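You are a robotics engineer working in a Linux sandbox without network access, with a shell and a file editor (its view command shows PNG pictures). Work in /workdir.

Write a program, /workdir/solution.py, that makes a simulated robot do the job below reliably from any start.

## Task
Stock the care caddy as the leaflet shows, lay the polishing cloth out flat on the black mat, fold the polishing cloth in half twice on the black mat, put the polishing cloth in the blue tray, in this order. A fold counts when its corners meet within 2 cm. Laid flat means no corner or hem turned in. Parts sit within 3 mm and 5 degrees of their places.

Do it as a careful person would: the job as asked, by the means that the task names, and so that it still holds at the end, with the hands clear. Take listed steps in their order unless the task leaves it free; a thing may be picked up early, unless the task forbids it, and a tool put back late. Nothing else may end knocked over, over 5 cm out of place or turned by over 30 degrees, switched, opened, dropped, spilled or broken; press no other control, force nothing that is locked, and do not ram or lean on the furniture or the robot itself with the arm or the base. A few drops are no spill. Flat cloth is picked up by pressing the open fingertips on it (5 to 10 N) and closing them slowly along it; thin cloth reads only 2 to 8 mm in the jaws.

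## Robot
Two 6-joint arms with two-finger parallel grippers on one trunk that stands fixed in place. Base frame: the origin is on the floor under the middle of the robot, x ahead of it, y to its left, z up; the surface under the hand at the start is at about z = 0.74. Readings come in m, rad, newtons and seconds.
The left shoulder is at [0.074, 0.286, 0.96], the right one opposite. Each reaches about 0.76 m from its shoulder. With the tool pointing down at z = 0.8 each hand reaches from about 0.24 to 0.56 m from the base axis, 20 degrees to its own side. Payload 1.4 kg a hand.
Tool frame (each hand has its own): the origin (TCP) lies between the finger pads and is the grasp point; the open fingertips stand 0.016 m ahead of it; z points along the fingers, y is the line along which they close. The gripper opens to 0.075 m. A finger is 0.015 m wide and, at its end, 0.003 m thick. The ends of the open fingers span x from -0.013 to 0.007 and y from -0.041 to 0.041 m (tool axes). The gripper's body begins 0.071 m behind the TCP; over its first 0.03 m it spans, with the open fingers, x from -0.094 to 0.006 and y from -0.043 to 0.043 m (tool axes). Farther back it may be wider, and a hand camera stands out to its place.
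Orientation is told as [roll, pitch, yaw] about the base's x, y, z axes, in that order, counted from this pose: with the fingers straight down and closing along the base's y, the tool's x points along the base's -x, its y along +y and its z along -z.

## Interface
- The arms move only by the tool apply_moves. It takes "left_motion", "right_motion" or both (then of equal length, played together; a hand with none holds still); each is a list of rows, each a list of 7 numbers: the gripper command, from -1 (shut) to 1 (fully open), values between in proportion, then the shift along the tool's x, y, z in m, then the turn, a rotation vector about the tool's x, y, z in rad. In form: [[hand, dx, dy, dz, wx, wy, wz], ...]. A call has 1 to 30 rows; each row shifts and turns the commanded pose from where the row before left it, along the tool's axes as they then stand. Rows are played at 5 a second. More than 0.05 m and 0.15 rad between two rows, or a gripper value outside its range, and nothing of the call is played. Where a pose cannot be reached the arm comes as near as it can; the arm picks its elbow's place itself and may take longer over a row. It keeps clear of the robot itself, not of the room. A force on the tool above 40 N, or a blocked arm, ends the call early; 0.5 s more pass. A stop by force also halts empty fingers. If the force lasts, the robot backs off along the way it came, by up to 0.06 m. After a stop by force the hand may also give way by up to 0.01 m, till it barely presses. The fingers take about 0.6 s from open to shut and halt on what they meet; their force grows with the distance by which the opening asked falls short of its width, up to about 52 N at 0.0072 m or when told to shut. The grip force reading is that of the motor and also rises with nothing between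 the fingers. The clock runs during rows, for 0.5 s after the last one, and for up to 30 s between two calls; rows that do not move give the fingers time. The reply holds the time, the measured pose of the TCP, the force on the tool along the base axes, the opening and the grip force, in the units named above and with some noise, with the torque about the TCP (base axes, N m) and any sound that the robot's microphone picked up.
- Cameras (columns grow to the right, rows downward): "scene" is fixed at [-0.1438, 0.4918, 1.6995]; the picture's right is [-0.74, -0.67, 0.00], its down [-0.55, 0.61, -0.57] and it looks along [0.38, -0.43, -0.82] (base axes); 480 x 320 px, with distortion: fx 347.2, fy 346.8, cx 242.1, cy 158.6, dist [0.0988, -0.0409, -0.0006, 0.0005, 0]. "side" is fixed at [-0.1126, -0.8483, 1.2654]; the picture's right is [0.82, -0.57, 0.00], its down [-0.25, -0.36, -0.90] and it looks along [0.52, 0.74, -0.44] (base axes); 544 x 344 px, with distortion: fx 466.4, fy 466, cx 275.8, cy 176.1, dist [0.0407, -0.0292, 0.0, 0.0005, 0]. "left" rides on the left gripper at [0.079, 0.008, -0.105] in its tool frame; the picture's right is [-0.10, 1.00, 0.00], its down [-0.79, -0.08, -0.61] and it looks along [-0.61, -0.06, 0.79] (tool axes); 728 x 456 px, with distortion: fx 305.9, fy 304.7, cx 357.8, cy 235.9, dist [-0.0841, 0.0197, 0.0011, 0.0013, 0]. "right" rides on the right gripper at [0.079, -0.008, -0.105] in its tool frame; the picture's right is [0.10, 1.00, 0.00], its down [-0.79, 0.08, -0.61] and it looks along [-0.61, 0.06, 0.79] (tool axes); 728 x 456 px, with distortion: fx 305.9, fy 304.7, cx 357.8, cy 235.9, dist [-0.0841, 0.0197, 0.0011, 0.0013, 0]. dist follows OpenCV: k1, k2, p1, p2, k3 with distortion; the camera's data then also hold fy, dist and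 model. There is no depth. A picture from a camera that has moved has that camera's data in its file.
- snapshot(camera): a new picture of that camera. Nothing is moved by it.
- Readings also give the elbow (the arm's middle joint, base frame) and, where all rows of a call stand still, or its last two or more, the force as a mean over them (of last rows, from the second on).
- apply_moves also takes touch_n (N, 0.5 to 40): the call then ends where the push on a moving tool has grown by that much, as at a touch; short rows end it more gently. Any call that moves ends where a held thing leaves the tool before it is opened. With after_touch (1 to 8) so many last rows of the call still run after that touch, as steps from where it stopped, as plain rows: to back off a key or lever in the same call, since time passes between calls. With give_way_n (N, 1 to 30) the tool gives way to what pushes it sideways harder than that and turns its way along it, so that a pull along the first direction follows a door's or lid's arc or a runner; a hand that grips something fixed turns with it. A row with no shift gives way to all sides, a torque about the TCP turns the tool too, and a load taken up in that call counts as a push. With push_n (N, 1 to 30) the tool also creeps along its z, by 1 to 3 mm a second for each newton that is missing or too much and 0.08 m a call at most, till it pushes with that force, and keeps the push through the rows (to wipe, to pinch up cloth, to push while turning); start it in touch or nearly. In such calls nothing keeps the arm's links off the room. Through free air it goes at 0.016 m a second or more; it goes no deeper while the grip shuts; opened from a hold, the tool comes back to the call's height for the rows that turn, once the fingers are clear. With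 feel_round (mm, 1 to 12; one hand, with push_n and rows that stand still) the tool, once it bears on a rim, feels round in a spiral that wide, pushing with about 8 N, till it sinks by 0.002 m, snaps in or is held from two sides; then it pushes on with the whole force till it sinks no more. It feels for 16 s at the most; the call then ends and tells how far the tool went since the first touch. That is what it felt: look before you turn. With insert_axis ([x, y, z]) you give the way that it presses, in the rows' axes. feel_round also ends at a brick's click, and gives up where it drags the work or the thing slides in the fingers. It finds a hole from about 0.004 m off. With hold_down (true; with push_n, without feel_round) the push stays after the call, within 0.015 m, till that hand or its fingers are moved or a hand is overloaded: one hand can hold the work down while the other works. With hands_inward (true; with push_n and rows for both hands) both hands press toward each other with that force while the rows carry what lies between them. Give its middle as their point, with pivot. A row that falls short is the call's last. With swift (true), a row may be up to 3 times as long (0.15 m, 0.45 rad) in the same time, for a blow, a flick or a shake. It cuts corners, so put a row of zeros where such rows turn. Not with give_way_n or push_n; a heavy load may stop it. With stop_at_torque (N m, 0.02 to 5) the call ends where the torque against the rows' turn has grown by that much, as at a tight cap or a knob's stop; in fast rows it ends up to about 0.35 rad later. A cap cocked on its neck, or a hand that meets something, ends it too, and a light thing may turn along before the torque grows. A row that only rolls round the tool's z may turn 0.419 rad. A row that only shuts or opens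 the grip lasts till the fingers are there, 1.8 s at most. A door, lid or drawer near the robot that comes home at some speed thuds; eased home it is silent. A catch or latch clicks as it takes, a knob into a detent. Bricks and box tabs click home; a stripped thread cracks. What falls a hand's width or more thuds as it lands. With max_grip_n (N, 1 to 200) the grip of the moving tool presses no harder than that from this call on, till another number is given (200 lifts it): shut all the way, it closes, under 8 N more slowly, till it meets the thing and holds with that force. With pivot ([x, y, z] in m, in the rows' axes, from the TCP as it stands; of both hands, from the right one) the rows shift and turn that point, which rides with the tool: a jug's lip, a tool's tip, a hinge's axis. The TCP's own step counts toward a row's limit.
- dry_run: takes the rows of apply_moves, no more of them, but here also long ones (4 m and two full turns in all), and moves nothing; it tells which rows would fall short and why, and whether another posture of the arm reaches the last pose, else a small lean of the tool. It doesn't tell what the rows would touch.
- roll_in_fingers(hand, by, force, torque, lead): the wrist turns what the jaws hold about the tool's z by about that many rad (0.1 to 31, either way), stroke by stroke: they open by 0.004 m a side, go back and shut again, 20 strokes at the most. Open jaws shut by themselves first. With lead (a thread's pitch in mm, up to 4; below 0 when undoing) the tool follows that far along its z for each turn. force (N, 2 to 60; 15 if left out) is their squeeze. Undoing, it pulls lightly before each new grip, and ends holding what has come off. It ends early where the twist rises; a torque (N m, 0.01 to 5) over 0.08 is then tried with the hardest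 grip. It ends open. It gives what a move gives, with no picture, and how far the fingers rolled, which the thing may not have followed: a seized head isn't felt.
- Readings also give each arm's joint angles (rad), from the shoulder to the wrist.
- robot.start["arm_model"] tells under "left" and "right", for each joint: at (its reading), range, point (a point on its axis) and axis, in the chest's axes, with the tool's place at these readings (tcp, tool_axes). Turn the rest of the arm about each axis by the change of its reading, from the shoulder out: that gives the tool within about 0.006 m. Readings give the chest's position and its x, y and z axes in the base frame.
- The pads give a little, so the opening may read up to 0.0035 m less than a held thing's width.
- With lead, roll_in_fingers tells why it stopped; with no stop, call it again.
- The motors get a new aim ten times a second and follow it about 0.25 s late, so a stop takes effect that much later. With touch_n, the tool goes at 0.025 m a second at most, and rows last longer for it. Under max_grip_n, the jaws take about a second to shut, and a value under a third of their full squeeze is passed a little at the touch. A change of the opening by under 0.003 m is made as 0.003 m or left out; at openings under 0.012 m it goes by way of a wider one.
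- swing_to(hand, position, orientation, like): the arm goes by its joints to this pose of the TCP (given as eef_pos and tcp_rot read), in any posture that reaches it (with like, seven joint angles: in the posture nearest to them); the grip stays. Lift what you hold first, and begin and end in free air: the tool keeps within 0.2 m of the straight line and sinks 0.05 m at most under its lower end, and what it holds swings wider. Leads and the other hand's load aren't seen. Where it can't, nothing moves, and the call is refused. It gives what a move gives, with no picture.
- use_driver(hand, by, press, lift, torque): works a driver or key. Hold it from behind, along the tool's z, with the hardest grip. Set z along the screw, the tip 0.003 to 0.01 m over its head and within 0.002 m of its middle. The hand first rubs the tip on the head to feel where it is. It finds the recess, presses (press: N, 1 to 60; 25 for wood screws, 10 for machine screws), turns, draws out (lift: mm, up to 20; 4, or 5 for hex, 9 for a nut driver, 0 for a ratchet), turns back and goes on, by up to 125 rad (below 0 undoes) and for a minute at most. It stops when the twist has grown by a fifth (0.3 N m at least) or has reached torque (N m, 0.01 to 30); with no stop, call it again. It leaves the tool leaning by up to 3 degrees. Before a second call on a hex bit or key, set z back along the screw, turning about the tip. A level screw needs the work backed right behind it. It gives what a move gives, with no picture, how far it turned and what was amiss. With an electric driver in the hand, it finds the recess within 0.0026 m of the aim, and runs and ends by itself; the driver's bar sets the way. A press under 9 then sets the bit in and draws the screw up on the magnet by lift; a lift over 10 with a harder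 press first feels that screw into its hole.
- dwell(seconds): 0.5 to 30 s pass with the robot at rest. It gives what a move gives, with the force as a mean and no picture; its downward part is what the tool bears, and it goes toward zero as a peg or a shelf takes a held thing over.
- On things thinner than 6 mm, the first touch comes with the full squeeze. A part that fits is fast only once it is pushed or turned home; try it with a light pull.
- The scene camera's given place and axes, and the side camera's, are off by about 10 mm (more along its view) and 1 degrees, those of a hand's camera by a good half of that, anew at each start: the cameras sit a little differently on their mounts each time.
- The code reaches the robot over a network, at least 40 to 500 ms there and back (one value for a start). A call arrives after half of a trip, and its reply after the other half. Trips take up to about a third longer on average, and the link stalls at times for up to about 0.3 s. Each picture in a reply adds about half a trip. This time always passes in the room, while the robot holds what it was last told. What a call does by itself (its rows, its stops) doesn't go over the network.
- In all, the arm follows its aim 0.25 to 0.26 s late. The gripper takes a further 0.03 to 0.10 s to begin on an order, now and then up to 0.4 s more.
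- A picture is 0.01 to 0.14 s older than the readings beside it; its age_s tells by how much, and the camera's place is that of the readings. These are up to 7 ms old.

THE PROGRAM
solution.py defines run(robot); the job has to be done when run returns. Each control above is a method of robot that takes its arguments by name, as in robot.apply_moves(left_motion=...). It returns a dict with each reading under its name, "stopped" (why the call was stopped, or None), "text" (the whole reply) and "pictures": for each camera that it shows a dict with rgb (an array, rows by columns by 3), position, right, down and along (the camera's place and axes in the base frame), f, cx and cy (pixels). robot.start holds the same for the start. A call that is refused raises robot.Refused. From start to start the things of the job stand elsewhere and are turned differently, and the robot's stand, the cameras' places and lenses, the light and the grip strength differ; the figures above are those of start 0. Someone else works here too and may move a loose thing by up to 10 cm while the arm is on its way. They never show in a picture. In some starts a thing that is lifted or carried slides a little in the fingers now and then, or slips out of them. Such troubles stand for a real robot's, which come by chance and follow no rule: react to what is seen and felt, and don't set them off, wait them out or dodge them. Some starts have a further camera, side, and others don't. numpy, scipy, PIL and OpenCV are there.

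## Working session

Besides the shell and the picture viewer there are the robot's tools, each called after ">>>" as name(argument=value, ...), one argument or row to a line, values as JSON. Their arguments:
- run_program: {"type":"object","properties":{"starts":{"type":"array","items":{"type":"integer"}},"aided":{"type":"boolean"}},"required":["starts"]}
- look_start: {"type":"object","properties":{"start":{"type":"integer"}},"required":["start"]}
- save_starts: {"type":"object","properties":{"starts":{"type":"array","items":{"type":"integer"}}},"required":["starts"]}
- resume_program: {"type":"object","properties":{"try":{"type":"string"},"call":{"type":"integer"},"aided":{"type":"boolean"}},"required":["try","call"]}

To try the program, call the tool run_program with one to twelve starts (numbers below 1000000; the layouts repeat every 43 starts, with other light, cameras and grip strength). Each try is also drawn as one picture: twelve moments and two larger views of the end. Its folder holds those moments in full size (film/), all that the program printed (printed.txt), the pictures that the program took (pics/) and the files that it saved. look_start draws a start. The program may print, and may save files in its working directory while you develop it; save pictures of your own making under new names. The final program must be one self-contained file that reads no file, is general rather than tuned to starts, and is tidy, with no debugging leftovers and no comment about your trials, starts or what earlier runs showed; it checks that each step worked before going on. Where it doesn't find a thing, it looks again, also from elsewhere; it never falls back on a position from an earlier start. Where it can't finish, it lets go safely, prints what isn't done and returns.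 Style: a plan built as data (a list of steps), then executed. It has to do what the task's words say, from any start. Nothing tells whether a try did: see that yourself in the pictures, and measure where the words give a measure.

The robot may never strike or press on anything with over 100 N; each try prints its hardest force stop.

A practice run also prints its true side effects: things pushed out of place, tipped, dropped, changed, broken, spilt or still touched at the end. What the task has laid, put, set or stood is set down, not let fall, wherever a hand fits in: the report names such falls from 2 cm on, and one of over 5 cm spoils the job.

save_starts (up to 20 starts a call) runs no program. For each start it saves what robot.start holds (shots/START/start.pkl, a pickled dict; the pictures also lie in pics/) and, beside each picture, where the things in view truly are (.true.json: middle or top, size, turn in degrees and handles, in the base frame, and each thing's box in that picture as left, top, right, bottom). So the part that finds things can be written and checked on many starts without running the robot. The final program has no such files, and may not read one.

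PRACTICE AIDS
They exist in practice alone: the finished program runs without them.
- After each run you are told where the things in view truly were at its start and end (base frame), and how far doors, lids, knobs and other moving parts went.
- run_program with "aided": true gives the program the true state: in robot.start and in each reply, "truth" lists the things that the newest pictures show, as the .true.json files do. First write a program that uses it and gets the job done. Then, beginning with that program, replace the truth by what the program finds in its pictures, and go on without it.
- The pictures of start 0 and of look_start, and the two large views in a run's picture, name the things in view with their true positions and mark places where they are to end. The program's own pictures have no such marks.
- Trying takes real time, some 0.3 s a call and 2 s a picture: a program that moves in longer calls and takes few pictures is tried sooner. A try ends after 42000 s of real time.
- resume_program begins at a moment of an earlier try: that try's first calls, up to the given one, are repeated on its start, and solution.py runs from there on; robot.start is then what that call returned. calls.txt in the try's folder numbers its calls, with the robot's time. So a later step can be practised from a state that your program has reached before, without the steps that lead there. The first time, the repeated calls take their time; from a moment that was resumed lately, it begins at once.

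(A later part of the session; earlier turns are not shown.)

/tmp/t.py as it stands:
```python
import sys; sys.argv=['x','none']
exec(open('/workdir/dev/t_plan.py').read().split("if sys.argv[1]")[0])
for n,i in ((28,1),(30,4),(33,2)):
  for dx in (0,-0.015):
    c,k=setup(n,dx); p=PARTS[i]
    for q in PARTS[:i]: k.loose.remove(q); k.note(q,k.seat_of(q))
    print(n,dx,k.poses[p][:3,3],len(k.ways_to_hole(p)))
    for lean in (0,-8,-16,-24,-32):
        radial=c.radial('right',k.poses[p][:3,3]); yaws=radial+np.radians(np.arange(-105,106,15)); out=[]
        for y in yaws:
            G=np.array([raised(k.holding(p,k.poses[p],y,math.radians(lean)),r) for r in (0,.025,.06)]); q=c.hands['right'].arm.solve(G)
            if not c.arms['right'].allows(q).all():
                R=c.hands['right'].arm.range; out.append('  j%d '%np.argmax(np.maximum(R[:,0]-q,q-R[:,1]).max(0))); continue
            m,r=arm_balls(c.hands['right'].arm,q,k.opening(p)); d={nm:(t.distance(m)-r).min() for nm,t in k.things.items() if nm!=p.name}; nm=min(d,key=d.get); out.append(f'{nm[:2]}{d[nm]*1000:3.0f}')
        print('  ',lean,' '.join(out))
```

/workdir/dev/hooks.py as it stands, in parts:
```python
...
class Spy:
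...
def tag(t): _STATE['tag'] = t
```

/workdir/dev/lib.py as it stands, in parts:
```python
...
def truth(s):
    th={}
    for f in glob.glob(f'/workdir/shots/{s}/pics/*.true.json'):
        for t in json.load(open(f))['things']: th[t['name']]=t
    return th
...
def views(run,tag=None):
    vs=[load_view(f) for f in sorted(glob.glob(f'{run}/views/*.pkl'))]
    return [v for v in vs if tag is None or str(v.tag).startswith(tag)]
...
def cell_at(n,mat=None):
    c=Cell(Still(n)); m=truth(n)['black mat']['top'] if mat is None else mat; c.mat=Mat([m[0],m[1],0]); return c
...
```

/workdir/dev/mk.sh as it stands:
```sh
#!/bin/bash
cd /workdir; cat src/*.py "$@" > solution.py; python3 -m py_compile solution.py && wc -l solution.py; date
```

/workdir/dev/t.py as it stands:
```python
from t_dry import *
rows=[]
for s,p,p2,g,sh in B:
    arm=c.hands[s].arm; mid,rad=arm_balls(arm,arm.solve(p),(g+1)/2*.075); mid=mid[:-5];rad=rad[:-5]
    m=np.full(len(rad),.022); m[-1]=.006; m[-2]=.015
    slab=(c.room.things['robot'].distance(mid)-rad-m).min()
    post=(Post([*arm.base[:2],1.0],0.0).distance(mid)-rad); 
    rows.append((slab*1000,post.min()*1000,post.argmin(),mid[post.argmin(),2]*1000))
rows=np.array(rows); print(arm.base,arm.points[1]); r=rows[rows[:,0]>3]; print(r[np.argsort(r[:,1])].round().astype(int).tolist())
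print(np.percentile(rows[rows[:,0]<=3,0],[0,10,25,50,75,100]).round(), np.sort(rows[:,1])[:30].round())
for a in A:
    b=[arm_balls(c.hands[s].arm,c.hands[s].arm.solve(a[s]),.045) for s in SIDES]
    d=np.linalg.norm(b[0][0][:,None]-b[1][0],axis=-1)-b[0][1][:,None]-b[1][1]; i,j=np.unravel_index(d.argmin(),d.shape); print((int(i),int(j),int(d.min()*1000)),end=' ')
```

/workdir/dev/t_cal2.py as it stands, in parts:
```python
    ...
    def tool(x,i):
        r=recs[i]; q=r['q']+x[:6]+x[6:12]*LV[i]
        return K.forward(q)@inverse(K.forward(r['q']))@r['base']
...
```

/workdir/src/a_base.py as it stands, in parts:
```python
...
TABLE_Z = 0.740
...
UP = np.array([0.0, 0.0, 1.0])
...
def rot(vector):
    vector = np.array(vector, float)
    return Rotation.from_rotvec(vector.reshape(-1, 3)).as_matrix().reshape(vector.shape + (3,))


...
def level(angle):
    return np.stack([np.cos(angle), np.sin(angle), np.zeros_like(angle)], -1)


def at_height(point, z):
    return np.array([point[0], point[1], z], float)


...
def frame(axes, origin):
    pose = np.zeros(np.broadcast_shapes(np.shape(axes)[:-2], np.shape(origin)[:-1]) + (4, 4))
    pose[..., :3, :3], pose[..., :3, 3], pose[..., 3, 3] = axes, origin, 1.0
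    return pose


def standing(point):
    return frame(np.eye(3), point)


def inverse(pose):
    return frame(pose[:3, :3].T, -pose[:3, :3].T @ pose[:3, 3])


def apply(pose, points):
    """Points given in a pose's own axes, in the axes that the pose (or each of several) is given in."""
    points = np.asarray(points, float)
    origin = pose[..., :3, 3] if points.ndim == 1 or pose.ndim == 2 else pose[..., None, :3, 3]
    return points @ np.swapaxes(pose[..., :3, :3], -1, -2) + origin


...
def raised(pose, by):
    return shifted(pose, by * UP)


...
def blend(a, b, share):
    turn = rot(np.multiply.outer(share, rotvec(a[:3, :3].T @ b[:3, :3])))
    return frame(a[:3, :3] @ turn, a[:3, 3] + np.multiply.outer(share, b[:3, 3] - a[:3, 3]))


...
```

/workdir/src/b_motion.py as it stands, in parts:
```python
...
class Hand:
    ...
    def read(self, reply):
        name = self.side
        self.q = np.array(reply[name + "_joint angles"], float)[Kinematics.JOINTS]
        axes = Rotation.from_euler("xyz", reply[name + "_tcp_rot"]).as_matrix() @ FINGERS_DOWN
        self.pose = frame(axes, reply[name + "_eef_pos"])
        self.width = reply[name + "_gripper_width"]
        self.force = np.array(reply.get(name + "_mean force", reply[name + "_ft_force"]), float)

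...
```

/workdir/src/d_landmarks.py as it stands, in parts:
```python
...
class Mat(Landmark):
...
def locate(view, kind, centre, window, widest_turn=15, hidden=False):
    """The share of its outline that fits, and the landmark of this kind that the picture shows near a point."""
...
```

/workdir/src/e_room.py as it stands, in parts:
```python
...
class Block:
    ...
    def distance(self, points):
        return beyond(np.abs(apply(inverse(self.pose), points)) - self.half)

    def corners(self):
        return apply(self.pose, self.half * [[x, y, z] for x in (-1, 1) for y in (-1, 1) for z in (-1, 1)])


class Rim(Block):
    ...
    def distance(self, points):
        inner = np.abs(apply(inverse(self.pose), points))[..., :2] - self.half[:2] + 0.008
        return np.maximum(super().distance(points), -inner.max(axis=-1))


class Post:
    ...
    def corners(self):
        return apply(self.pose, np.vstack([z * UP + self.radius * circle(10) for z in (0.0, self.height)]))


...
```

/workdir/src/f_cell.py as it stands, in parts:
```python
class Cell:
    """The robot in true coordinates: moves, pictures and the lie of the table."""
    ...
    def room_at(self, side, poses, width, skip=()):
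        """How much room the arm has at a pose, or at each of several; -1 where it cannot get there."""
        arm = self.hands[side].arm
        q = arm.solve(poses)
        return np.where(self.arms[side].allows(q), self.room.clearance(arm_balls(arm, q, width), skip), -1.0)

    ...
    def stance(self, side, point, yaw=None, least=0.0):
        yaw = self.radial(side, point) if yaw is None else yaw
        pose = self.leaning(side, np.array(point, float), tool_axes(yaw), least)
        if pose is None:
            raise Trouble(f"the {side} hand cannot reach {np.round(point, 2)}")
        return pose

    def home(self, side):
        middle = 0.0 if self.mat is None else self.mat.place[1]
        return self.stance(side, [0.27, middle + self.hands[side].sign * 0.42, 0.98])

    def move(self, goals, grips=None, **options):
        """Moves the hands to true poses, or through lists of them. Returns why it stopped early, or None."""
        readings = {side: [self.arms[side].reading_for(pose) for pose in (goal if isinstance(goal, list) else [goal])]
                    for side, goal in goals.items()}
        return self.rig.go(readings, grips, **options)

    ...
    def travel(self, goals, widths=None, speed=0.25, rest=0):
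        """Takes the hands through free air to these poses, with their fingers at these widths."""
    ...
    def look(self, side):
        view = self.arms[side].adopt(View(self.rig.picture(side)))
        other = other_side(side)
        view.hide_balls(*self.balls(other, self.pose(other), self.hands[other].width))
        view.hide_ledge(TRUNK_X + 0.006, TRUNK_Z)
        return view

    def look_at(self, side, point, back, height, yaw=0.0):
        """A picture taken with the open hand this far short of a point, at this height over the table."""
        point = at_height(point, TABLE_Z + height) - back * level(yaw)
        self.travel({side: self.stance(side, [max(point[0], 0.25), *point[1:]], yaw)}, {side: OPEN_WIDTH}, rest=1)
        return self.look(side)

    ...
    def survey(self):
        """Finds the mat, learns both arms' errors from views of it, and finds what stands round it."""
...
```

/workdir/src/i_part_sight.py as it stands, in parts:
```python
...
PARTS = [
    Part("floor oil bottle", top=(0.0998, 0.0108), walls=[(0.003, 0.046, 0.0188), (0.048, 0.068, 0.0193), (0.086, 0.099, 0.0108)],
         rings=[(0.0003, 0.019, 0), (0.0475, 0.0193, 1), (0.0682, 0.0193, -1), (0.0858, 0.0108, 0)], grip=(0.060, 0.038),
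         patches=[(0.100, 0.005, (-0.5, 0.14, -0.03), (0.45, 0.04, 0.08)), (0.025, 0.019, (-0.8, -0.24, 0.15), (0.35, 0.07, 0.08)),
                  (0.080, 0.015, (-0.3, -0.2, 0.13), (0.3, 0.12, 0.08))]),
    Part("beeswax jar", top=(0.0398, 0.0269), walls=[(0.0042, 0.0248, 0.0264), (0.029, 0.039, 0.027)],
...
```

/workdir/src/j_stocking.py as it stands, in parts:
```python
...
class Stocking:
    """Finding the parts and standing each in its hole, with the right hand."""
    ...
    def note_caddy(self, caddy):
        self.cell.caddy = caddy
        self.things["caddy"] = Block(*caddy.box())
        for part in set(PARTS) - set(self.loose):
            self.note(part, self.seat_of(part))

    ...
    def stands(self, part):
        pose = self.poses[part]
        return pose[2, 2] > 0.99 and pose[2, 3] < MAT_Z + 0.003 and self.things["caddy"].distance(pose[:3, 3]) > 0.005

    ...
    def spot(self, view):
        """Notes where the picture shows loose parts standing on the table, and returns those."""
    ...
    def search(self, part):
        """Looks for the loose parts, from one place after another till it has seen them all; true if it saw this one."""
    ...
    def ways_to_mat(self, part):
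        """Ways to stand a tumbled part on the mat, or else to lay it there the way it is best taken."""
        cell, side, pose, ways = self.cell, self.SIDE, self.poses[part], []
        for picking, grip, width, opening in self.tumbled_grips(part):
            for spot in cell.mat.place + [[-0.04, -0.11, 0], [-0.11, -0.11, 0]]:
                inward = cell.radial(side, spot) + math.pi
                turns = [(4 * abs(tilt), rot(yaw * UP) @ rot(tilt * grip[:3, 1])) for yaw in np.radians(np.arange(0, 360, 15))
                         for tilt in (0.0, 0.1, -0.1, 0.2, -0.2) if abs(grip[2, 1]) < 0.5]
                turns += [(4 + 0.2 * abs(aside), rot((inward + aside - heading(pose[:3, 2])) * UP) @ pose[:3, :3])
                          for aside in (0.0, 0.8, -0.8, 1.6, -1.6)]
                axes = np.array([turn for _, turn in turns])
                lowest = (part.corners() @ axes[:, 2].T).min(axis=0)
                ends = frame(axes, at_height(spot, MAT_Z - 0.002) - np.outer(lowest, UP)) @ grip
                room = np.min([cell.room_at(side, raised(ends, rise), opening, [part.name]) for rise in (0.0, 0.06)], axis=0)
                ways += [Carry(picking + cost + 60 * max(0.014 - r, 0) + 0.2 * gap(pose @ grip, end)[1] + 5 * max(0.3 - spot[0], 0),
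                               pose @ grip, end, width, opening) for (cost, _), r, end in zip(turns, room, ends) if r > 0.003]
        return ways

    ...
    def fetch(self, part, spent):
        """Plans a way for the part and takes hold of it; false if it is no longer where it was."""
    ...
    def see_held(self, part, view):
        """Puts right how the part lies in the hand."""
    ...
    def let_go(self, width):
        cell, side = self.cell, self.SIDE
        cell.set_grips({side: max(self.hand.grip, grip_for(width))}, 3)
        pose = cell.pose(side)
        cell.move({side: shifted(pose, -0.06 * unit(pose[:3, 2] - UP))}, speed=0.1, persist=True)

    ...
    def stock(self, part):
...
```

```bash
cd /workdir; python3 - <<'E'
p='src/j_stocking.py'; s=open(p).read()
s=s.replace("cell.mat.place + [[-0.04, -0.11, 0], [-0.11, -0.11, 0]]","cell.mat.place + [[0.04, -0.11, 0], [-0.04, -0.11, 0], [-0.11, -0.11, 0]]")
s=s.replace("turns += [(4 + 0.2 * abs(aside), rot","turns += [(4 + 0.2 * abs(aside) + 20 * abs(spot[0] - 0.39), rot")
open(p,'w').write(s)
E
cat > dev/x_stock.py <<'E'
SAB = {2, 7, 9, 14, 21, 38}
def sabotage(k, part, rng):
    c = k.cell; c.travel({'left': c.home('left')}); tag('sab')
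    if not k.search(part) or not k.stands(part) or not k.fetch(part, []): return
    w = k.way; c.move({'right': w.stations[0]}, speed=0.1)
    for _ in range(30):
        P = raised(blend(w.stations[0], w.stations[1], rng.uniform(0.2, 0.9)), 0.004); a = rng.uniform(-3.14, 3.14)
        mid = apply(P @ k.held, part.height/2*UP); G = standing(mid) @ frame(rot(0.8*level(a)), np.zeros(3)) @ standing(-mid) @ P
        if c.room_at('right', G, 0.075) > 0.005 and c.room.distance(apply(G @ k.held, part.corners())).min() > 0.005: break
    c.move({'right': G}, speed=0.1); k.let_go(0.075); say('SABOTAGE', part.name)
def run(robot):
    robot = Spy(robot); c = Cell(robot); tag('survey'); n = int(os.getcwd().split('start')[-1]); rng = np.random.default_rng(n)
    try:
        c.survey(); say('mat', c.mat.place, TR('black mat')['top'], c.caddy.place, c.tray.place)
        k = Stocking(c)
        for part in PARTS:
            try:
                if n in SAB: sabotage(k, part, rng)
                k.stock(part)
            except Trouble as e: say('TROUBLE', e); k.loose.remove(part)
        tag('final'); c.look_at('right', c.caddy.place, 0.1, 0.26)
        tag('leaflet'); c.move({'right': c.stance('right', [c.mat.place[0]-0.02, c.mat.place[1]-0.2, 1.0], 0.0, 0.7)}, rest=1); c.look('right')
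    except Exception: say(traceback.format_exc())
E
cat > /tmp/t2.py <<'E'
from lib import *
say=lambda *a:print(*a)
TR=lambda n:None
# replay a few recorded moments through the new code
for run in ('052_start83','052_start30'):
    c=cell_at(int(run.split('start')[1])); k=Stocking(c); vs=views('runs/'+run)
    f=[v for v in vs if v.tag=='search'][0]; c.mat=Mat(f.mat); k.note_caddy(locate(f,Caddy,f.truth['care caddy']['centre'],0.06)[1]); print([p.name for p in k.spot(f)])
    for v in vs:
        if v.tag=='fetch':
            part=min(PARTS,key=lambda p:np.linalg.norm(np.array(v.truth[p.name]['centre'])-v.tool[:3,3]) if p.name in v.truth else 9); k.held=inverse(raised(v.tool,-0.06))@standing(at_height(v.tool[:3,3],TABLE_Z))
        if v.tag in('seat','seated') and part is PARTS[2] and int(v.name[:3])<150: print(v.name,v.truth[part.name]['tilt'],end=' '); k.see_held(part,v)
E
cp /tmp/t2.py dev/t.py; ./py dev/t.py | head -40; dev/mk.sh dev/hooks.py dev/x_stock.py
```

```text
2152 solution.py
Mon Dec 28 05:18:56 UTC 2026Traceback (most recent call last):
  File "/workdir/dev/t.py", line 6, in <module>
    c=cell_at(int(run.split('start')[1])); k=Stocking(c); vs=views('runs/'+run)
  File "/workdir/dev/lib.py", line 54, in cell_at
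    c=Cell(Still(n)); m=truth(n)['black mat']['top'] if mat is None else mat; c.mat=Mat([m[0],m[1],0]); return c
           ~~~~~^^^
  File "/workdir/dev/lib.py", line 52, in __init__
    def __init__(s,n): s.start=start(n)
                               ~~~~~^^^
  File "/workdir/dev/lib.py", line 7, in start
    def start(s): return pickle.load(open(f'/workdir/shots/{s}/start.pkl','rb'))
                                     ~~~~^^^^^^^^^^^^^^^^^^^^^^^^^^^^^^^^^^^^^^
FileNotFoundError: [Errno 2] No such file or directory: '/workdir/shots/83/start.pkl'
```

```bash
cd /workdir; sed -i "s/c=cell_at(int(run.split('start')\[1\]))/c=cell_at(int(run.split('start')[1])%43)/" dev/t.py; sed -i "s/^say=lambda \*a:print(\*a)/import lib; lib.say=lambda *a:print(*a)/; s/^TR=lambda n:None/lib.TR=lambda n:None/" dev/t.py; ./py dev/t.py | head -40
```

```text
['light stain pot', 'floor oil bottle', 'dark stain pot', 'beeswax jar', 'felt buffer']
091_right 1   held 0.63 1 [17.4756 -0.2243]
094_right 2   held 0.8 1 [20.1136  1.3908]
100_right 6   held 0.85 1 [25.5453 -0.5566]
104_right 9   held 0.76 1 [28.7237  0.4814]
110_right 16   held 0.68 1 [25.5563 -0.234 ]
114_right 18   held 0.62 3 [10.6637  2.0596]
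120_right 21   held 0.53 3 [19.3174 -1.1869]
124_right 17   held 0.74 2 [37.856   0.9238]
130_right 14   held 0.77 1 [39.1227  1.275 ]
134_right 15   held 0.74 1 [39.2245  0.3468]
140_right 15   held 0.81 1 [39.2825  1.1438]
144_right 15   held 0.56 3 [40.3154  0.0539]
['light stain pot', 'floor oil bottle', 'dark stain pot', 'beeswax jar', 'felt buffer']
087_right 1   held 0.7 1 [-24.8758   0.6872]
090_right 2   held 0.67 1 [-24.9869   0.4638]
096_right 7   held 0.8 1 [-32.0996  -0.1446]
100_right 0   held 0.72 1 [-32.3436   0.0199]
106_right 3   held 0.73 1 [-32.5506  -0.0061]
110_right 2   held 0.7 1 [-32.3804   0.0249]
116_right 3   held 0.69 1 [-32.304   -0.2674]
120_right 1   held 0.74 1 [-32.1536   0.0113]
126_right 2   held 0.73 1 [-32.4973   0.0981]
130_right 2   held 0.74 1 [-32.0716   0.0329]
136_right 1   held 0.75 1 [-32.0981   0.4107]
140_right 1   held 0.74 1 [-32.1675  -0.0362]
147_right 0   held 0.49 3 [-32.0504  -0.6057]
```

>>> run_program(
  starts=[2,7,9,14,21,38,17,5,28,30,33,83],
  aided=true,
)

```text
start 2: the program ran to its end; ended at 801 s after 427 calls; force stops 1, the hardest at 40 N; side effects: none; picture: runs/054_start2/film.png
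truly, at the start (base frame, m): floor oil bottle middle [0.287, -0.136, 0.79], turned -171.0 degrees; beeswax jar middle [0.266, -0.22, 0.76], turned -117.0 degrees; felt buffer middle [0.222, -0.304, 0.764], turned -170.0 degrees; light stain pot middle [0.348, -0.331, 0.763], turned 10.0 degrees; dark stain pot middle [0.208, -0.112, 0.763], turned 158.0 degrees; polishing cloth middle [0.549, 0.512, 0.766], its own corners [[0.507, 0.484, 0.741], [0.568, 0.4, 0.741], [0.494, 0.47, 0.759], [0.601, 0.571, 0.741]], 20% lying open; black mat top [0.353, 0.13, 0.744], turned -90.0 degrees; tray top [0.284, 0.485, 0.744], turned -99.0 degrees; care caddy middle [0.423, -0.195, 0.753], turned -90.0 degrees; blue tray middle [0.284, 0.485, 0.75], turned -99.0 degrees; leaflet middle [0.664, -0.119, 0.873], turned -91.0 degrees
truly, at the end (base frame, m): floor oil bottle middle [0.45, -0.15, 0.802], turned 94.0 degrees; beeswax jar middle [0.451, -0.23, 0.772], turned -148.0 degrees; felt buffer middle [0.388, -0.142, 0.776], turned -70.0 degrees; light stain pot middle [0.383, -0.203, 0.775], turned -152.0 degrees; dark stain pot middle [0.383, -0.254, 0.775], turned 16.0 degrees; polishing cloth middle [0.549, 0.512, 0.766], its own corners [[0.507, 0.484, 0.741], [0.568, 0.4, 0.741], [0.494, 0.47, 0.759], [0.601, 0.571, 0.741]], 20% lying open; black mat top [0.353, 0.13, 0.744], turned -90.0 degrees; tray top [0.284, 0.485, 0.744], turned -99.0 degrees; blue tray middle [0.284, 0.485, 0.75], turned -99.0 degrees; shipping label middle [0.323, 0.755, 0.815], turned -90.0 degrees; label feeder middle [0.349, 0.755, 0.777], turned -90.0 degrees; care caddy middle [0.423, -0.195, 0.753], turned -90.0 degrees; leaflet middle [0.664, -0.119, 0.873], turned -91.0 degrees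; red tape gun middle [0.357, 0.884, 0.769], turned 2.0 degrees

start 7: the program ran to its end; ended at 983 s after 558 calls; force stops 1, the hardest at 40 N; side effects: none; picture: runs/054_start7/film.png
truly, at the start (base frame, m): floor oil bottle middle [0.312, -0.274, 0.79], turned 96.0 degrees; beeswax jar middle [0.243, -0.261, 0.76], turned 76.0 degrees; felt buffer middle [0.285, -0.419, 0.764], turned 162.0 degrees; light stain pot middle [0.233, -0.331, 0.763], turned -6.0 degrees; dark stain pot middle [0.362, -0.435, 0.763], turned -20.0 degrees; polishing cloth middle [0.54, 0.428, 0.76], its own corners [[0.504, 0.431, 0.741], [0.512, 0.325, 0.741], [0.478, 0.382, 0.77], [0.638, 0.52, 0.746]], 21% lying open; black mat top [0.353, 0.03, 0.744], turned -90.0 degrees; tray top [0.271, 0.348, 0.744], turned -91.0 degrees; care caddy middle [0.423, -0.295, 0.753], turned -90.0 degrees; blue tray middle [0.271, 0.348, 0.75], turned -91.0 degrees; leaflet middle [0.722, -0.19, 0.873], turned -90.0 degrees; yellow plug middle [0.33, -0.58, 0.747], turned -90.0 degrees
truly, at the end (base frame, m): floor oil bottle middle [0.452, -0.25, 0.802], turned 76.0 degrees; beeswax jar middle [0.451, -0.331, 0.772], turned -23.0 degrees; felt buffer middle [0.387, -0.242, 0.776], turned -144.0 degrees; light stain pot middle [0.385, -0.305, 0.775], turned -44.0 degrees; dark stain pot middle [0.383, -0.357, 0.775], turned -9.0 degrees; polishing cloth middle [0.54, 0.428, 0.76], its own corners [[0.504, 0.431, 0.741], [0.512, 0.325, 0.741], [0.478, 0.382, 0.77], [0.638, 0.52, 0.746]], 21% lying open; black mat top [0.353, 0.03, 0.744], turned -90.0 degrees; tray top [0.271, 0.348, 0.744], turned -91.0 degrees; shipping label middle [0.323, 0.655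, 0.815], turned -90.0 degrees; blue tray middle [0.271, 0.348, 0.75], turned -91.0 degrees; label feeder middle [0.349, 0.655, 0.777], turned -90.0 degrees; care caddy middle [0.423, -0.295, 0.753], turned -90.0 degrees; red tape gun middle [0.357, 0.784, 0.769], turned 2.0 degrees; leaflet middle [0.722, -0.19, 0.873], turned -90.0 degrees

start 9: the program ran to its end; ended at 758 s after 495 calls; force stops 0; side effects: none; picture: runs/054_start9/film.png
truly, at the start (base frame, m): floor oil bottle middle [0.324, -0.547, 0.79], turned -156.0 degrees; beeswax jar middle [0.315, -0.471, 0.76], turned 107.0 degrees; felt buffer middle [0.333, -0.379, 0.764], turned -130.0 degrees; light stain pot middle [0.252, -0.58, 0.763], turned 94.0 degrees; dark stain pot middle [0.256, -0.387, 0.763], turned 142.0 degrees; polishing cloth middle [0.548, 0.21, 0.762], its own corners [[0.517, 0.223, 0.741], [0.555, 0.114, 0.741], [0.501, 0.158, 0.741], [0.605, 0.262, 0.741]], 19% lying open; black mat top [0.403, -0.12, 0.744], turned -90.0 degrees; tray top [0.329, 0.221, 0.744], turned -88.0 degrees; care caddy middle [0.473, -0.445, 0.753], turned -90.0 degrees; blue tray middle [0.329, 0.221, 0.75], turned -88.0 degrees
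truly, at the end (base frame, m): floor oil bottle middle [0.502, -0.4, 0.802], turned -90.0 degrees; beeswax jar middle [0.501, -0.48, 0.772], turned 153.0 degrees; felt buffer middle [0.436, -0.39, 0.776], turned -145.0 degrees; light stain pot middle [0.252, -0.529, 0.755], turned 18.0 degrees; dark stain pot middle [0.433, -0.505, 0.775], turned 28.0 degrees; polishing cloth middle [0.548, 0.21, 0.762], its own corners [[0.517, 0.223, 0.741], [0.555, 0.114, 0.741], [0.501, 0.158, 0.741], [0.605, 0.262, 0.741]], 19% lying open; black mat top [0.403, -0.12, 0.744], turned -90.0 degrees; tray top [0.329, 0.221, 0.744], turned -88.0 degrees; blue tray middle [0.329, 0.221, 0.75], turned -88.0 degrees; shipping label middle [0.373, 0.505, 0.815], turned -90.0 degrees; care caddy middle [0.473, -0.445, 0.753], turned -90.0 degrees; label feeder middle [0.399, 0.505, 0.777], turned -90.0 degrees; leaflet middle [0.747, -0.366, 0.873], turned -97.0 degrees; red tape gun middle [0.407, 0.634, 0.769], turned 2.0 degrees

start 14: the program ran to its end; ended at 801 s after 533 calls; force stops 0; side effects: none; picture: runs/054_start14/film.png
truly, at the start (base frame, m): floor oil bottle middle [0.288, -0.133, 0.79], turned -80.0 degrees; beeswax jar middle [0.344, -0.224, 0.76], turned -92.0 degrees; felt buffer middle [0.359, -0.381, 0.764], turned 71.0 degrees; light stain pot middle [0.284, -0.256, 0.763], turned 92.0 degrees; dark stain pot middle [0.277, -0.311, 0.763], turned 167.0 degrees; polishing cloth middle [0.598, 0.437, 0.767], its own corners [[0.548, 0.444, 0.741], [0.558, 0.351, 0.741], [0.522, 0.401, 0.754], [0.678, 0.462, 0.741]], 17% lying open; black mat top [0.403, 0.08, 0.744], turned -90.0 degrees; tray top [0.355, 0.415, 0.744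], turned -88.0 degrees; care caddy middle [0.473, -0.245, 0.753], turned -90.0 degrees; blue tray middle [0.355, 0.415, 0.75], turned -88.0 degrees; leaflet middle [0.705, -0.165, 0.873], turned -92.0 degrees
truly, at the end (base frame, m): floor oil bottle middle [0.502, -0.2, 0.802], turned 61.0 degrees; beeswax jar middle [0.501, -0.278, 0.772], turned -165.0 degrees; felt buffer middle [0.438, -0.191, 0.776], turned 37.0 degrees; light stain pot middle [0.432, -0.052, 0.759], turned 124.0 degrees; dark stain pot middle [0.434, -0.306, 0.775], turned 36.0 degrees; polishing cloth middle [0.598, 0.437, 0.767], its own corners [[0.548, 0.444, 0.741], [0.558, 0.351, 0.741], [0.522, 0.401, 0.754], [0.678, 0.462, 0.741]], 17% lying open; black mat top [0.403, 0.08, 0.744], turned -90.0 degrees; tray top [0.355, 0.415, 0.744], turned -88.0 degrees; blue tray middle [0.355, 0.415, 0.75], turned -88.0 degrees; shipping label middle [0.373, 0.705, 0.815], turned -90.0 degrees; care caddy middle [0.473, -0.245, 0.753], turned -90.0 degrees; label feeder middle [0.399, 0.705, 0.777], turned -90.0 degrees; leaflet middle [0.705, -0.165, 0.873], turned -92.0 degrees; red tape gun middle [0.407, 0.834, 0.769], turned 2.0 degrees

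start 21: the program ran to its end; ended at 557 s after 299 calls; force stops 0; side effects: none; picture: runs/054_start21/film.png
truly, at the start (base frame, m): floor oil bottle middle [0.269, -0.257, 0.79], turned -56.0 degrees; beeswax jar middle [0.295, -0.354, 0.76], turned -25.0 degrees; felt buffer middle [0.404, -0.49, 0.764], turned -131.0 degrees; light stain pot middle [0.294, -0.489, 0.763], turned -172.0 degrees; dark stain pot middle [0.259, -0.435, 0.763], turned 56.0 degrees; polishing cloth middle [0.512, 0.354, 0.759], its own corners [[0.484, 0.34, 0.741], [0.537, 0.263, 0.741], [0.456, 0.321, 0.741], [0.574, 0.452, 0.741]], 22% lying open; black mat top [0.403, -0.02, 0.744], turned -90.0 degrees; tray top [0.349, 0.329, 0.744], turned -85.0 degrees; care caddy middle [0.473, -0.345, 0.753], turned -90.0 degrees; blue tray middle [0.349, 0.329, 0.75], turned -85.0 degrees; leaflet middle [0.746, -0.118, 0.873], turned -79.0 degrees
truly, at the end (base frame, m): floor oil bottle middle [0.502, -0.299, 0.802], turned -86.0 degrees; beeswax jar middle [0.501, -0.38, 0.772], turned -83.0 degrees; felt buffer middle [0.438, -0.29, 0.776], turned -46.0 degrees; light stain pot middle [0.433, -0.352, 0.775], turned -171.0 degrees; dark stain pot middle [0.337, -0.14, 0.759], turned 119.0 degrees; polishing cloth middle [0.512, 0.354, 0.759], its own corners [[0.484, 0.34, 0.741], [0.537, 0.263, 0.741], [0.456, 0.321, 0.741], [0.574, 0.452, 0.741]], 22% lying open; black mat top [0.403, -0.02, 0.744], turned -90.0 degrees; tray top [0.349, 0.329, 0.744], turned -85.0 degrees; blue tray middle [0.349, 0.329, 0.75], turned -85.0 degrees; shipping label middle [0.373, 0.605, 0.815], turned -90.0 degrees; care caddy middle [0.473, -0.345, 0.753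], turned -90.0 degrees; label feeder middle [0.399, 0.605, 0.777], turned -90.0 degrees; leaflet middle [0.746, -0.118, 0.873], turned -79.0 degrees; red tape gun middle [0.407, 0.734, 0.769], turned 2.0 degrees

start 38: the program ran to its end; ended at 1653 s after 1267 calls; force stops 0; side effects: none; picture: runs/054_start38/film.png
truly, at the start (base frame, m): floor oil bottle middle [0.365, -0.333, 0.79], turned 162.0 degrees; beeswax jar middle [0.4, -0.502, 0.76], turned 55.0 degrees; felt buffer middle [0.307, -0.529, 0.764], turned 55.0 degrees; light stain pot middle [0.285, -0.44, 0.763], turned 55.0 degrees; dark stain pot middle [0.406, -0.408, 0.763], turned -46.0 degrees; polishing cloth middle [0.57, 0.299, 0.76], its own corners [[0.528, 0.28, 0.741], [0.582, 0.189, 0.741], [0.524, 0.238, 0.741], [0.627, 0.358, 0.741]], 20% lying open; black mat top [0.453, -0.07, 0.744], turned -90.0 degrees; tray top [0.393, 0.273, 0.744], turned -87.0 degrees; care caddy middle [0.523, -0.395, 0.753], turned -90.0 degrees; blue tray middle [0.393, 0.273, 0.75], turned -87.0 degrees
truly, at the end (base frame, m): floor oil bottle middle [0.548, -0.349, 0.802], turned 89.0 degrees; beeswax jar middle [0.495, -0.164, 0.764], turned 50.0 degrees; felt buffer middle [0.354, -0.384, 0.759], turned -37.0 degrees; light stain pot middle [0.482, -0.403, 0.775], turned -11.0 degrees; dark stain pot middle [0.492, -0.155, 0.807], turned 123.0 degrees; polishing cloth middle [0.57, 0.299, 0.76], its own corners [[0.528, 0.28, 0.741], [0.582, 0.189, 0.741], [0.524, 0.238, 0.741], [0.627, 0.358, 0.741]], 20% lying open; black mat top [0.453, -0.07, 0.744], turned -90.0 degrees; tray top [0.393, 0.273, 0.744], turned -87.0 degrees; blue tray middle [0.393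, 0.273, 0.75], turned -87.0 degrees; shipping label middle [0.423, 0.555, 0.815], turned -90.0 degrees; care caddy middle [0.521, -0.395, 0.753], turned -90.0 degrees; label feeder middle [0.449, 0.555, 0.777], turned -90.0 degrees; leaflet middle [0.803, -0.296, 0.873], turned -83.0 degrees

start 17: the program ran to its end; ended at 197 s after 172 calls; force stops 0; side effects: none; picture: runs/054_start17/film.png
truly, at the start (base frame, m): floor oil bottle middle [0.191, -0.484, 0.79], turned 1.0 degrees; beeswax jar middle [0.285, -0.32, 0.76], turned -64.0 degrees; felt buffer middle [0.339, -0.532, 0.764], turned 134.0 degrees; light stain pot middle [0.254, -0.492, 0.763], turned -174.0 degrees; dark stain pot middle [0.21, -0.35, 0.763], turned 122.0 degrees; polishing cloth middle [0.518, 0.268, 0.762], its own corners [[0.482, 0.276, 0.741], [0.483, 0.174, 0.741], [0.467, 0.266, 0.764], [0.613, 0.344, 0.742]], 20% lying open; black mat top [0.353, -0.07, 0.744], turned -90.0 degrees; tray top [0.288, 0.291, 0.744], turned -84.0 degrees; care caddy middle [0.423, -0.395, 0.753], turned -90.0 degrees; blue tray middle [0.288, 0.291, 0.75], turned -84.0 degrees; yellow plug middle [0.33, -0.68, 0.747], turned -90.0 degrees; leaflet middle [0.678, -0.173, 0.873], turned -103.0 degrees; yellow lead middle [0.231, -0.71, 0.743]; yellow plug middle [0.33, -0.74, 0.747], turned -90.0 degrees; gypsum cube middle [0.423, -0.748, 0.775], turned -90.0 degrees
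truly, at the end (base frame, m): floor oil bottle middle [0.452, -0.35, 0.802], turned 106.0 degrees; beeswax jar middle [0.451, -0.43, 0.772], turned -78.0 degrees; felt buffer middle [0.387, -0.341, 0.776], turned 166.0 degrees; light stain pot middle [0.385, -0.402, 0.775], turned -163.0 degrees; dark stain pot middle [0.384, -0.455, 0.775], turned 70.0 degrees; polishing cloth middle [0.518, 0.268, 0.762], its own corners [[0.482, 0.276, 0.741], [0.483, 0.174, 0.741], [0.467, 0.266, 0.764], [0.613, 0.344, 0.742]], 20% lying open; black mat top [0.353, -0.07, 0.744], turned -90.0 degrees; tray top [0.288, 0.291, 0.744], turned -84.0 degrees; blue tray middle [0.288, 0.291, 0.75], turned -84.0 degrees; shipping label middle [0.323, 0.555, 0.815], turned -90.0 degrees; care caddy middle [0.423, -0.395, 0.753], turned -90.0 degrees; label feeder middle [0.349, 0.555, 0.777], turned -90.0 degrees; leaflet middle [0.678, -0.173, 0.873], turned -103.0 degrees; red tape gun middle [0.357, 0.684, 0.769], turned 2.0 degrees

start 5: the program ran to its end; ended at 257 s after 160 calls; force stops 0; side effects: none; picture: runs/054_start5/film.png
truly, at the start (base frame, m): floor oil bottle middle [0.219, -0.456, 0.79], turned -174.0 degrees; beeswax jar middle [0.288, -0.432, 0.76], turned 9.0 degrees; felt buffer middle [0.3, -0.551, 0.764], turned -9.0 degrees; light stain pot middle [0.24, -0.352, 0.763], turned -49.0 degrees; dark stain pot middle [0.279, -0.297, 0.763], turned -172.0 degrees; polishing cloth middle [0.47, 0.301, 0.76], its own corners [[0.431, 0.285, 0.741], [0.487, 0.192, 0.741], [0.421, 0.252, 0.747], [0.538, 0.385, 0.743]], 22% lying open; black mat top [0.353, -0.07, 0.744], turned -90.0 degrees; tray top [0.283, 0.285, 0.744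], turned -92.0 degrees; care caddy middle [0.423, -0.395, 0.753], turned -90.0 degrees; blue tray middle [0.283, 0.285, 0.75], turned -92.0 degrees; leaflet middle [0.679, -0.193, 0.873], turned -100.0 degrees
truly, at the end (base frame, m): floor oil bottle middle [0.452, -0.351, 0.802], turned 175.0 degrees; beeswax jar middle [0.451, -0.431, 0.772], turned -10.0 degrees; felt buffer middle [0.388, -0.341, 0.776], turned 15.0 degrees; light stain pot middle [0.384, -0.404, 0.775], turned -22.0 degrees; dark stain pot middle [0.384, -0.456, 0.775], turned 177.0 degrees; polishing cloth middle [0.47, 0.301, 0.76], its own corners [[0.431, 0.285, 0.741], [0.487, 0.192, 0.741], [0.421, 0.252, 0.747], [0.538, 0.385, 0.743]], 22% lying open; black mat top [0.353, -0.07, 0.744], turned -90.0 degrees; tray top [0.283, 0.285, 0.744], turned -92.0 degrees; blue tray middle [0.283, 0.285, 0.75], turned -92.0 degrees; shipping label middle [0.323, 0.555, 0.815], turned -90.0 degrees; care caddy middle [0.423, -0.395, 0.753], turned -90.0 degrees; label feeder middle [0.349, 0.555, 0.777], turned -90.0 degrees; leaflet middle [0.679, -0.193, 0.873], turned -100.0 degrees; red tape gun middle [0.357, 0.684, 0.769], turned 2.0 degrees

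start 28: the program ran to its end; ended at 444 s after 314 calls; force stops 0; side effects: none; picture: runs/054_start28/film.png
truly, at the start (base frame, m): floor oil bottle middle [0.296, -0.247, 0.79], turned -125.0 degrees; beeswax jar middle [0.21, -0.298, 0.76], turned 75.0 degrees; felt buffer middle [0.291, -0.325, 0.764], turned -120.0 degrees; light stain pot middle [0.224, -0.393, 0.763], turned -91.0 degrees; dark stain pot middle [0.425, -0.43, 0.763], turned -19.0 degrees; polishing cloth middle [0.491, 0.335, 0.769], its own corners [[0.445, 0.32, 0.741], [0.48, 0.221, 0.741], [0.436, 0.291, 0.741], [0.544, 0.376, 0.741]], 20% lying open; black mat top [0.353, 0.03, 0.744], turned -90.0 degrees; tray top [0.29, 0.389, 0.744], turned -87.0 degrees; care caddy middle [0.423, -0.295, 0.753], turned -90.0 degrees; blue tray middle [0.29, 0.389, 0.75], turned -87.0 degrees; leaflet middle [0.709, -0.174, 0.873], turned -85.0 degrees; yellow plug middle [0.33, -0.58, 0.747], turned -90.0 degrees
truly, at the end (base frame, m): floor oil bottle middle [0.453, -0.25, 0.802], turned 122.0 degrees; beeswax jar middle [0.451, -0.331, 0.772], turned 0.0 degrees; felt buffer middle [0.291, -0.325, 0.764], turned -120.0 degrees; light stain pot middle [0.224, -0.393, 0.763], turned -91.0 degrees; dark stain pot middle [0.377, -0.348, 0.778], turned -108.0 degrees; polishing cloth middle [0.491, 0.335, 0.769], its own corners [[0.445, 0.32, 0.741], [0.48, 0.221, 0.741], [0.436, 0.291, 0.741], [0.544, 0.376, 0.741]], 20% lying open; black mat top [0.353, 0.03, 0.744], turned -90.0 degrees; tray top [0.29, 0.389, 0.744], turned -87.0 degrees; blue tray middle [0.29, 0.389, 0.75], turned -87.0 degrees; shipping label middle [0.323, 0.655, 0.815], turned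 -90.0 degrees; care caddy middle [0.424, -0.295, 0.753], turned -90.0 degrees; label feeder middle [0.349, 0.655, 0.777], turned -90.0 degrees; red tape gun middle [0.357, 0.784, 0.769], turned 2.0 degrees; leaflet middle [0.709, -0.174, 0.873], turned -85.0 degrees

start 30: the program ran to its end; ended at 243 s after 150 calls; force stops 0; side effects: none; picture: runs/054_start30/film.png
truly, at the start (base frame, m): floor oil bottle middle [0.304, -0.214, 0.79], turned -55.0 degrees; beeswax jar middle [0.226, -0.223, 0.76], turned -151.0 degrees; felt buffer middle [0.303, -0.372, 0.764], turned -85.0 degrees; light stain pot middle [0.216, -0.138, 0.763], turned 167.0 degrees; dark stain pot middle [0.194, -0.335, 0.763], turned -154.0 degrees; polishing cloth middle [0.502, 0.385, 0.762], its own corners [[0.465, 0.382, 0.741], [0.512, 0.298, 0.741], [0.453, 0.37, 0.744], [0.581, 0.486, 0.741]], 21% lying open; black mat top [0.353, 0.08, 0.744], turned -90.0 degrees; tray top [0.301, 0.409, 0.744], turned -97.0 degrees; care caddy middle [0.423, -0.245, 0.753], turned -90.0 degrees; blue tray middle [0.301, 0.409, 0.75], turned -97.0 degrees
truly, at the end (base frame, m): floor oil bottle middle [0.451, -0.201, 0.802], turned -61.0 degrees; beeswax jar middle [0.451, -0.278, 0.772], turned 159.0 degrees; felt buffer middle [0.386, -0.191, 0.776], turned -36.0 degrees; light stain pot middle [0.382, -0.252, 0.775], turned 86.0 degrees; dark stain pot middle [0.382, -0.304, 0.775], turned 146.0 degrees; polishing cloth middle [0.502, 0.385, 0.762], its own corners [[0.465, 0.382, 0.741], [0.512, 0.298, 0.741], [0.453, 0.37, 0.744], [0.581, 0.486, 0.741]], 21% lying open; black mat top [0.353, 0.08, 0.744], turned -90.0 degrees; tray top [0.301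, 0.409, 0.744], turned -97.0 degrees; blue tray middle [0.301, 0.409, 0.75], turned -97.0 degrees; shipping label middle [0.323, 0.705, 0.815], turned -90.0 degrees; care caddy middle [0.423, -0.245, 0.753], turned -90.0 degrees; label feeder middle [0.349, 0.705, 0.777], turned -90.0 degrees; leaflet middle [0.702, -0.109, 0.873], turned -81.0 degrees; red tape gun middle [0.357, 0.834, 0.769], turned 2.0 degrees

start 33: the program ran to its end; ended at 453 s after 395 calls; force stops 0; side effects: none; picture: runs/054_start33/film.png
truly, at the start (base frame, m): floor oil bottle middle [0.376, -0.426, 0.79], turned -166.0 degrees; beeswax jar middle [0.276, -0.441, 0.76], turned 175.0 degrees; felt buffer middle [0.195, -0.436, 0.764], turned -21.0 degrees; light stain pot middle [0.315, -0.267, 0.763], turned 128.0 degrees; dark stain pot middle [0.219, -0.336, 0.763], turned 97.0 degrees; polishing cloth middle [0.537, 0.375, 0.76], its own corners [[0.484, 0.345, 0.741], [0.537, 0.248, 0.741], [0.473, 0.335, 0.766], [0.591, 0.465, 0.741]], 22% lying open; black mat top [0.353, 0.03, 0.744], turned -90.0 degrees; tray top [0.315, 0.39, 0.744], turned -88.0 degrees; care caddy middle [0.423, -0.295, 0.753], turned -90.0 degrees; leaflet middle [0.662, -0.139, 0.873], turned -91.0 degrees; yellow plug middle [0.33, -0.58, 0.747], turned -90.0 degrees; blue tray middle [0.315, 0.39, 0.75], turned -88.0 degrees
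truly, at the end (base frame, m): floor oil bottle middle [0.452, -0.25, 0.802], turned -138.0 degrees; beeswax jar middle [0.451, -0.331, 0.772], turned -172.0 degrees; felt buffer middle [0.387, -0.244, 0.776], turned 83.0 degrees; light stain pot middle [0.383, -0.305, 0.775], turned 75.0 degrees; dark stain pot middle [0.385, -0.355, 0.775], turned 40.0 degrees; polishing cloth middle [0.537, 0.375, 0.76], its own corners [[0.484, 0.345, 0.741], [0.537, 0.248, 0.741], [0.473, 0.335, 0.766], [0.591, 0.465, 0.741]], 22% lying open; black mat top [0.353, 0.03, 0.744], turned -90.0 degrees; tray top [0.315, 0.39, 0.744], turned -88.0 degrees; blue tray middle [0.315, 0.39, 0.75], turned -88.0 degrees; shipping label middle [0.323, 0.655, 0.815], turned -90.0 degrees; care caddy middle [0.423, -0.296, 0.753], turned -90.0 degrees; label feeder middle [0.349, 0.655, 0.777], turned -90.0 degrees; leaflet middle [0.662, -0.139, 0.873], turned -91.0 degrees; red tape gun middle [0.357, 0.784, 0.769], turned 2.0 degrees

start 83: the program ran to its end; ended at 405 s after 260 calls; force stops 0; side effects: none; picture: runs/054_start83/film.png
truly, at the start (base frame, m): floor oil bottle middle [0.297, -0.269, 0.79], turned -60.0 degrees; beeswax jar middle [0.305, -0.391, 0.76], turned 167.0 degrees; felt buffer middle [0.225, -0.321, 0.764], turned 30.0 degrees; light stain pot middle [0.234, -0.25, 0.763], turned 46.0 degrees; dark stain pot middle [0.196, -0.454, 0.763], turned -94.0 degrees; polishing cloth middle [0.526, 0.36, 0.757], its own corners [[0.498, 0.356, 0.741], [0.529, 0.27, 0.741], [0.461, 0.336, 0.758], [0.601, 0.456, 0.745]], 22% lying open; black mat top [0.353, -0.02, 0.744], turned -90.0 degrees; tray top [0.284, 0.345, 0.744],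 turned -86.0 degrees; care caddy middle [0.423, -0.345, 0.753], turned -90.0 degrees; blue tray middle [0.284, 0.345, 0.75], turned -86.0 degrees; leaflet middle [0.661, -0.178, 0.873], turned -93.0 degrees
truly, at the end (base frame, m): floor oil bottle middle [0.452, -0.301, 0.802], turned -66.0 degrees; beeswax jar middle [0.45, -0.38, 0.772], turned 131.0 degrees; felt buffer middle [0.194, -0.425, 0.759], turned 101.0 degrees; light stain pot middle [0.382, -0.353, 0.775], turned 87.0 degrees; dark stain pot middle [0.384, -0.405, 0.775], turned -65.0 degrees; polishing cloth middle [0.526, 0.36, 0.757], its own corners [[0.498, 0.356, 0.741], [0.529, 0.27, 0.741], [0.461, 0.336, 0.758], [0.601, 0.456, 0.745]], 22% lying open; black mat top [0.353, -0.02, 0.744], turned -90.0 degrees; tray top [0.284, 0.345, 0.744], turned -86.0 degrees; blue tray middle [0.284, 0.345, 0.75], turned -86.0 degrees; shipping label middle [0.323, 0.605, 0.815], turned -90.0 degrees; care caddy middle [0.423, -0.345, 0.753], turned -90.0 degrees; label feeder middle [0.349, 0.605, 0.777], turned -90.0 degrees; leaflet middle [0.661, -0.178, 0.873], turned -93.0 degrees; red tape gun middle [0.357, 0.734, 0.769], turned 2.0 degrees
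```

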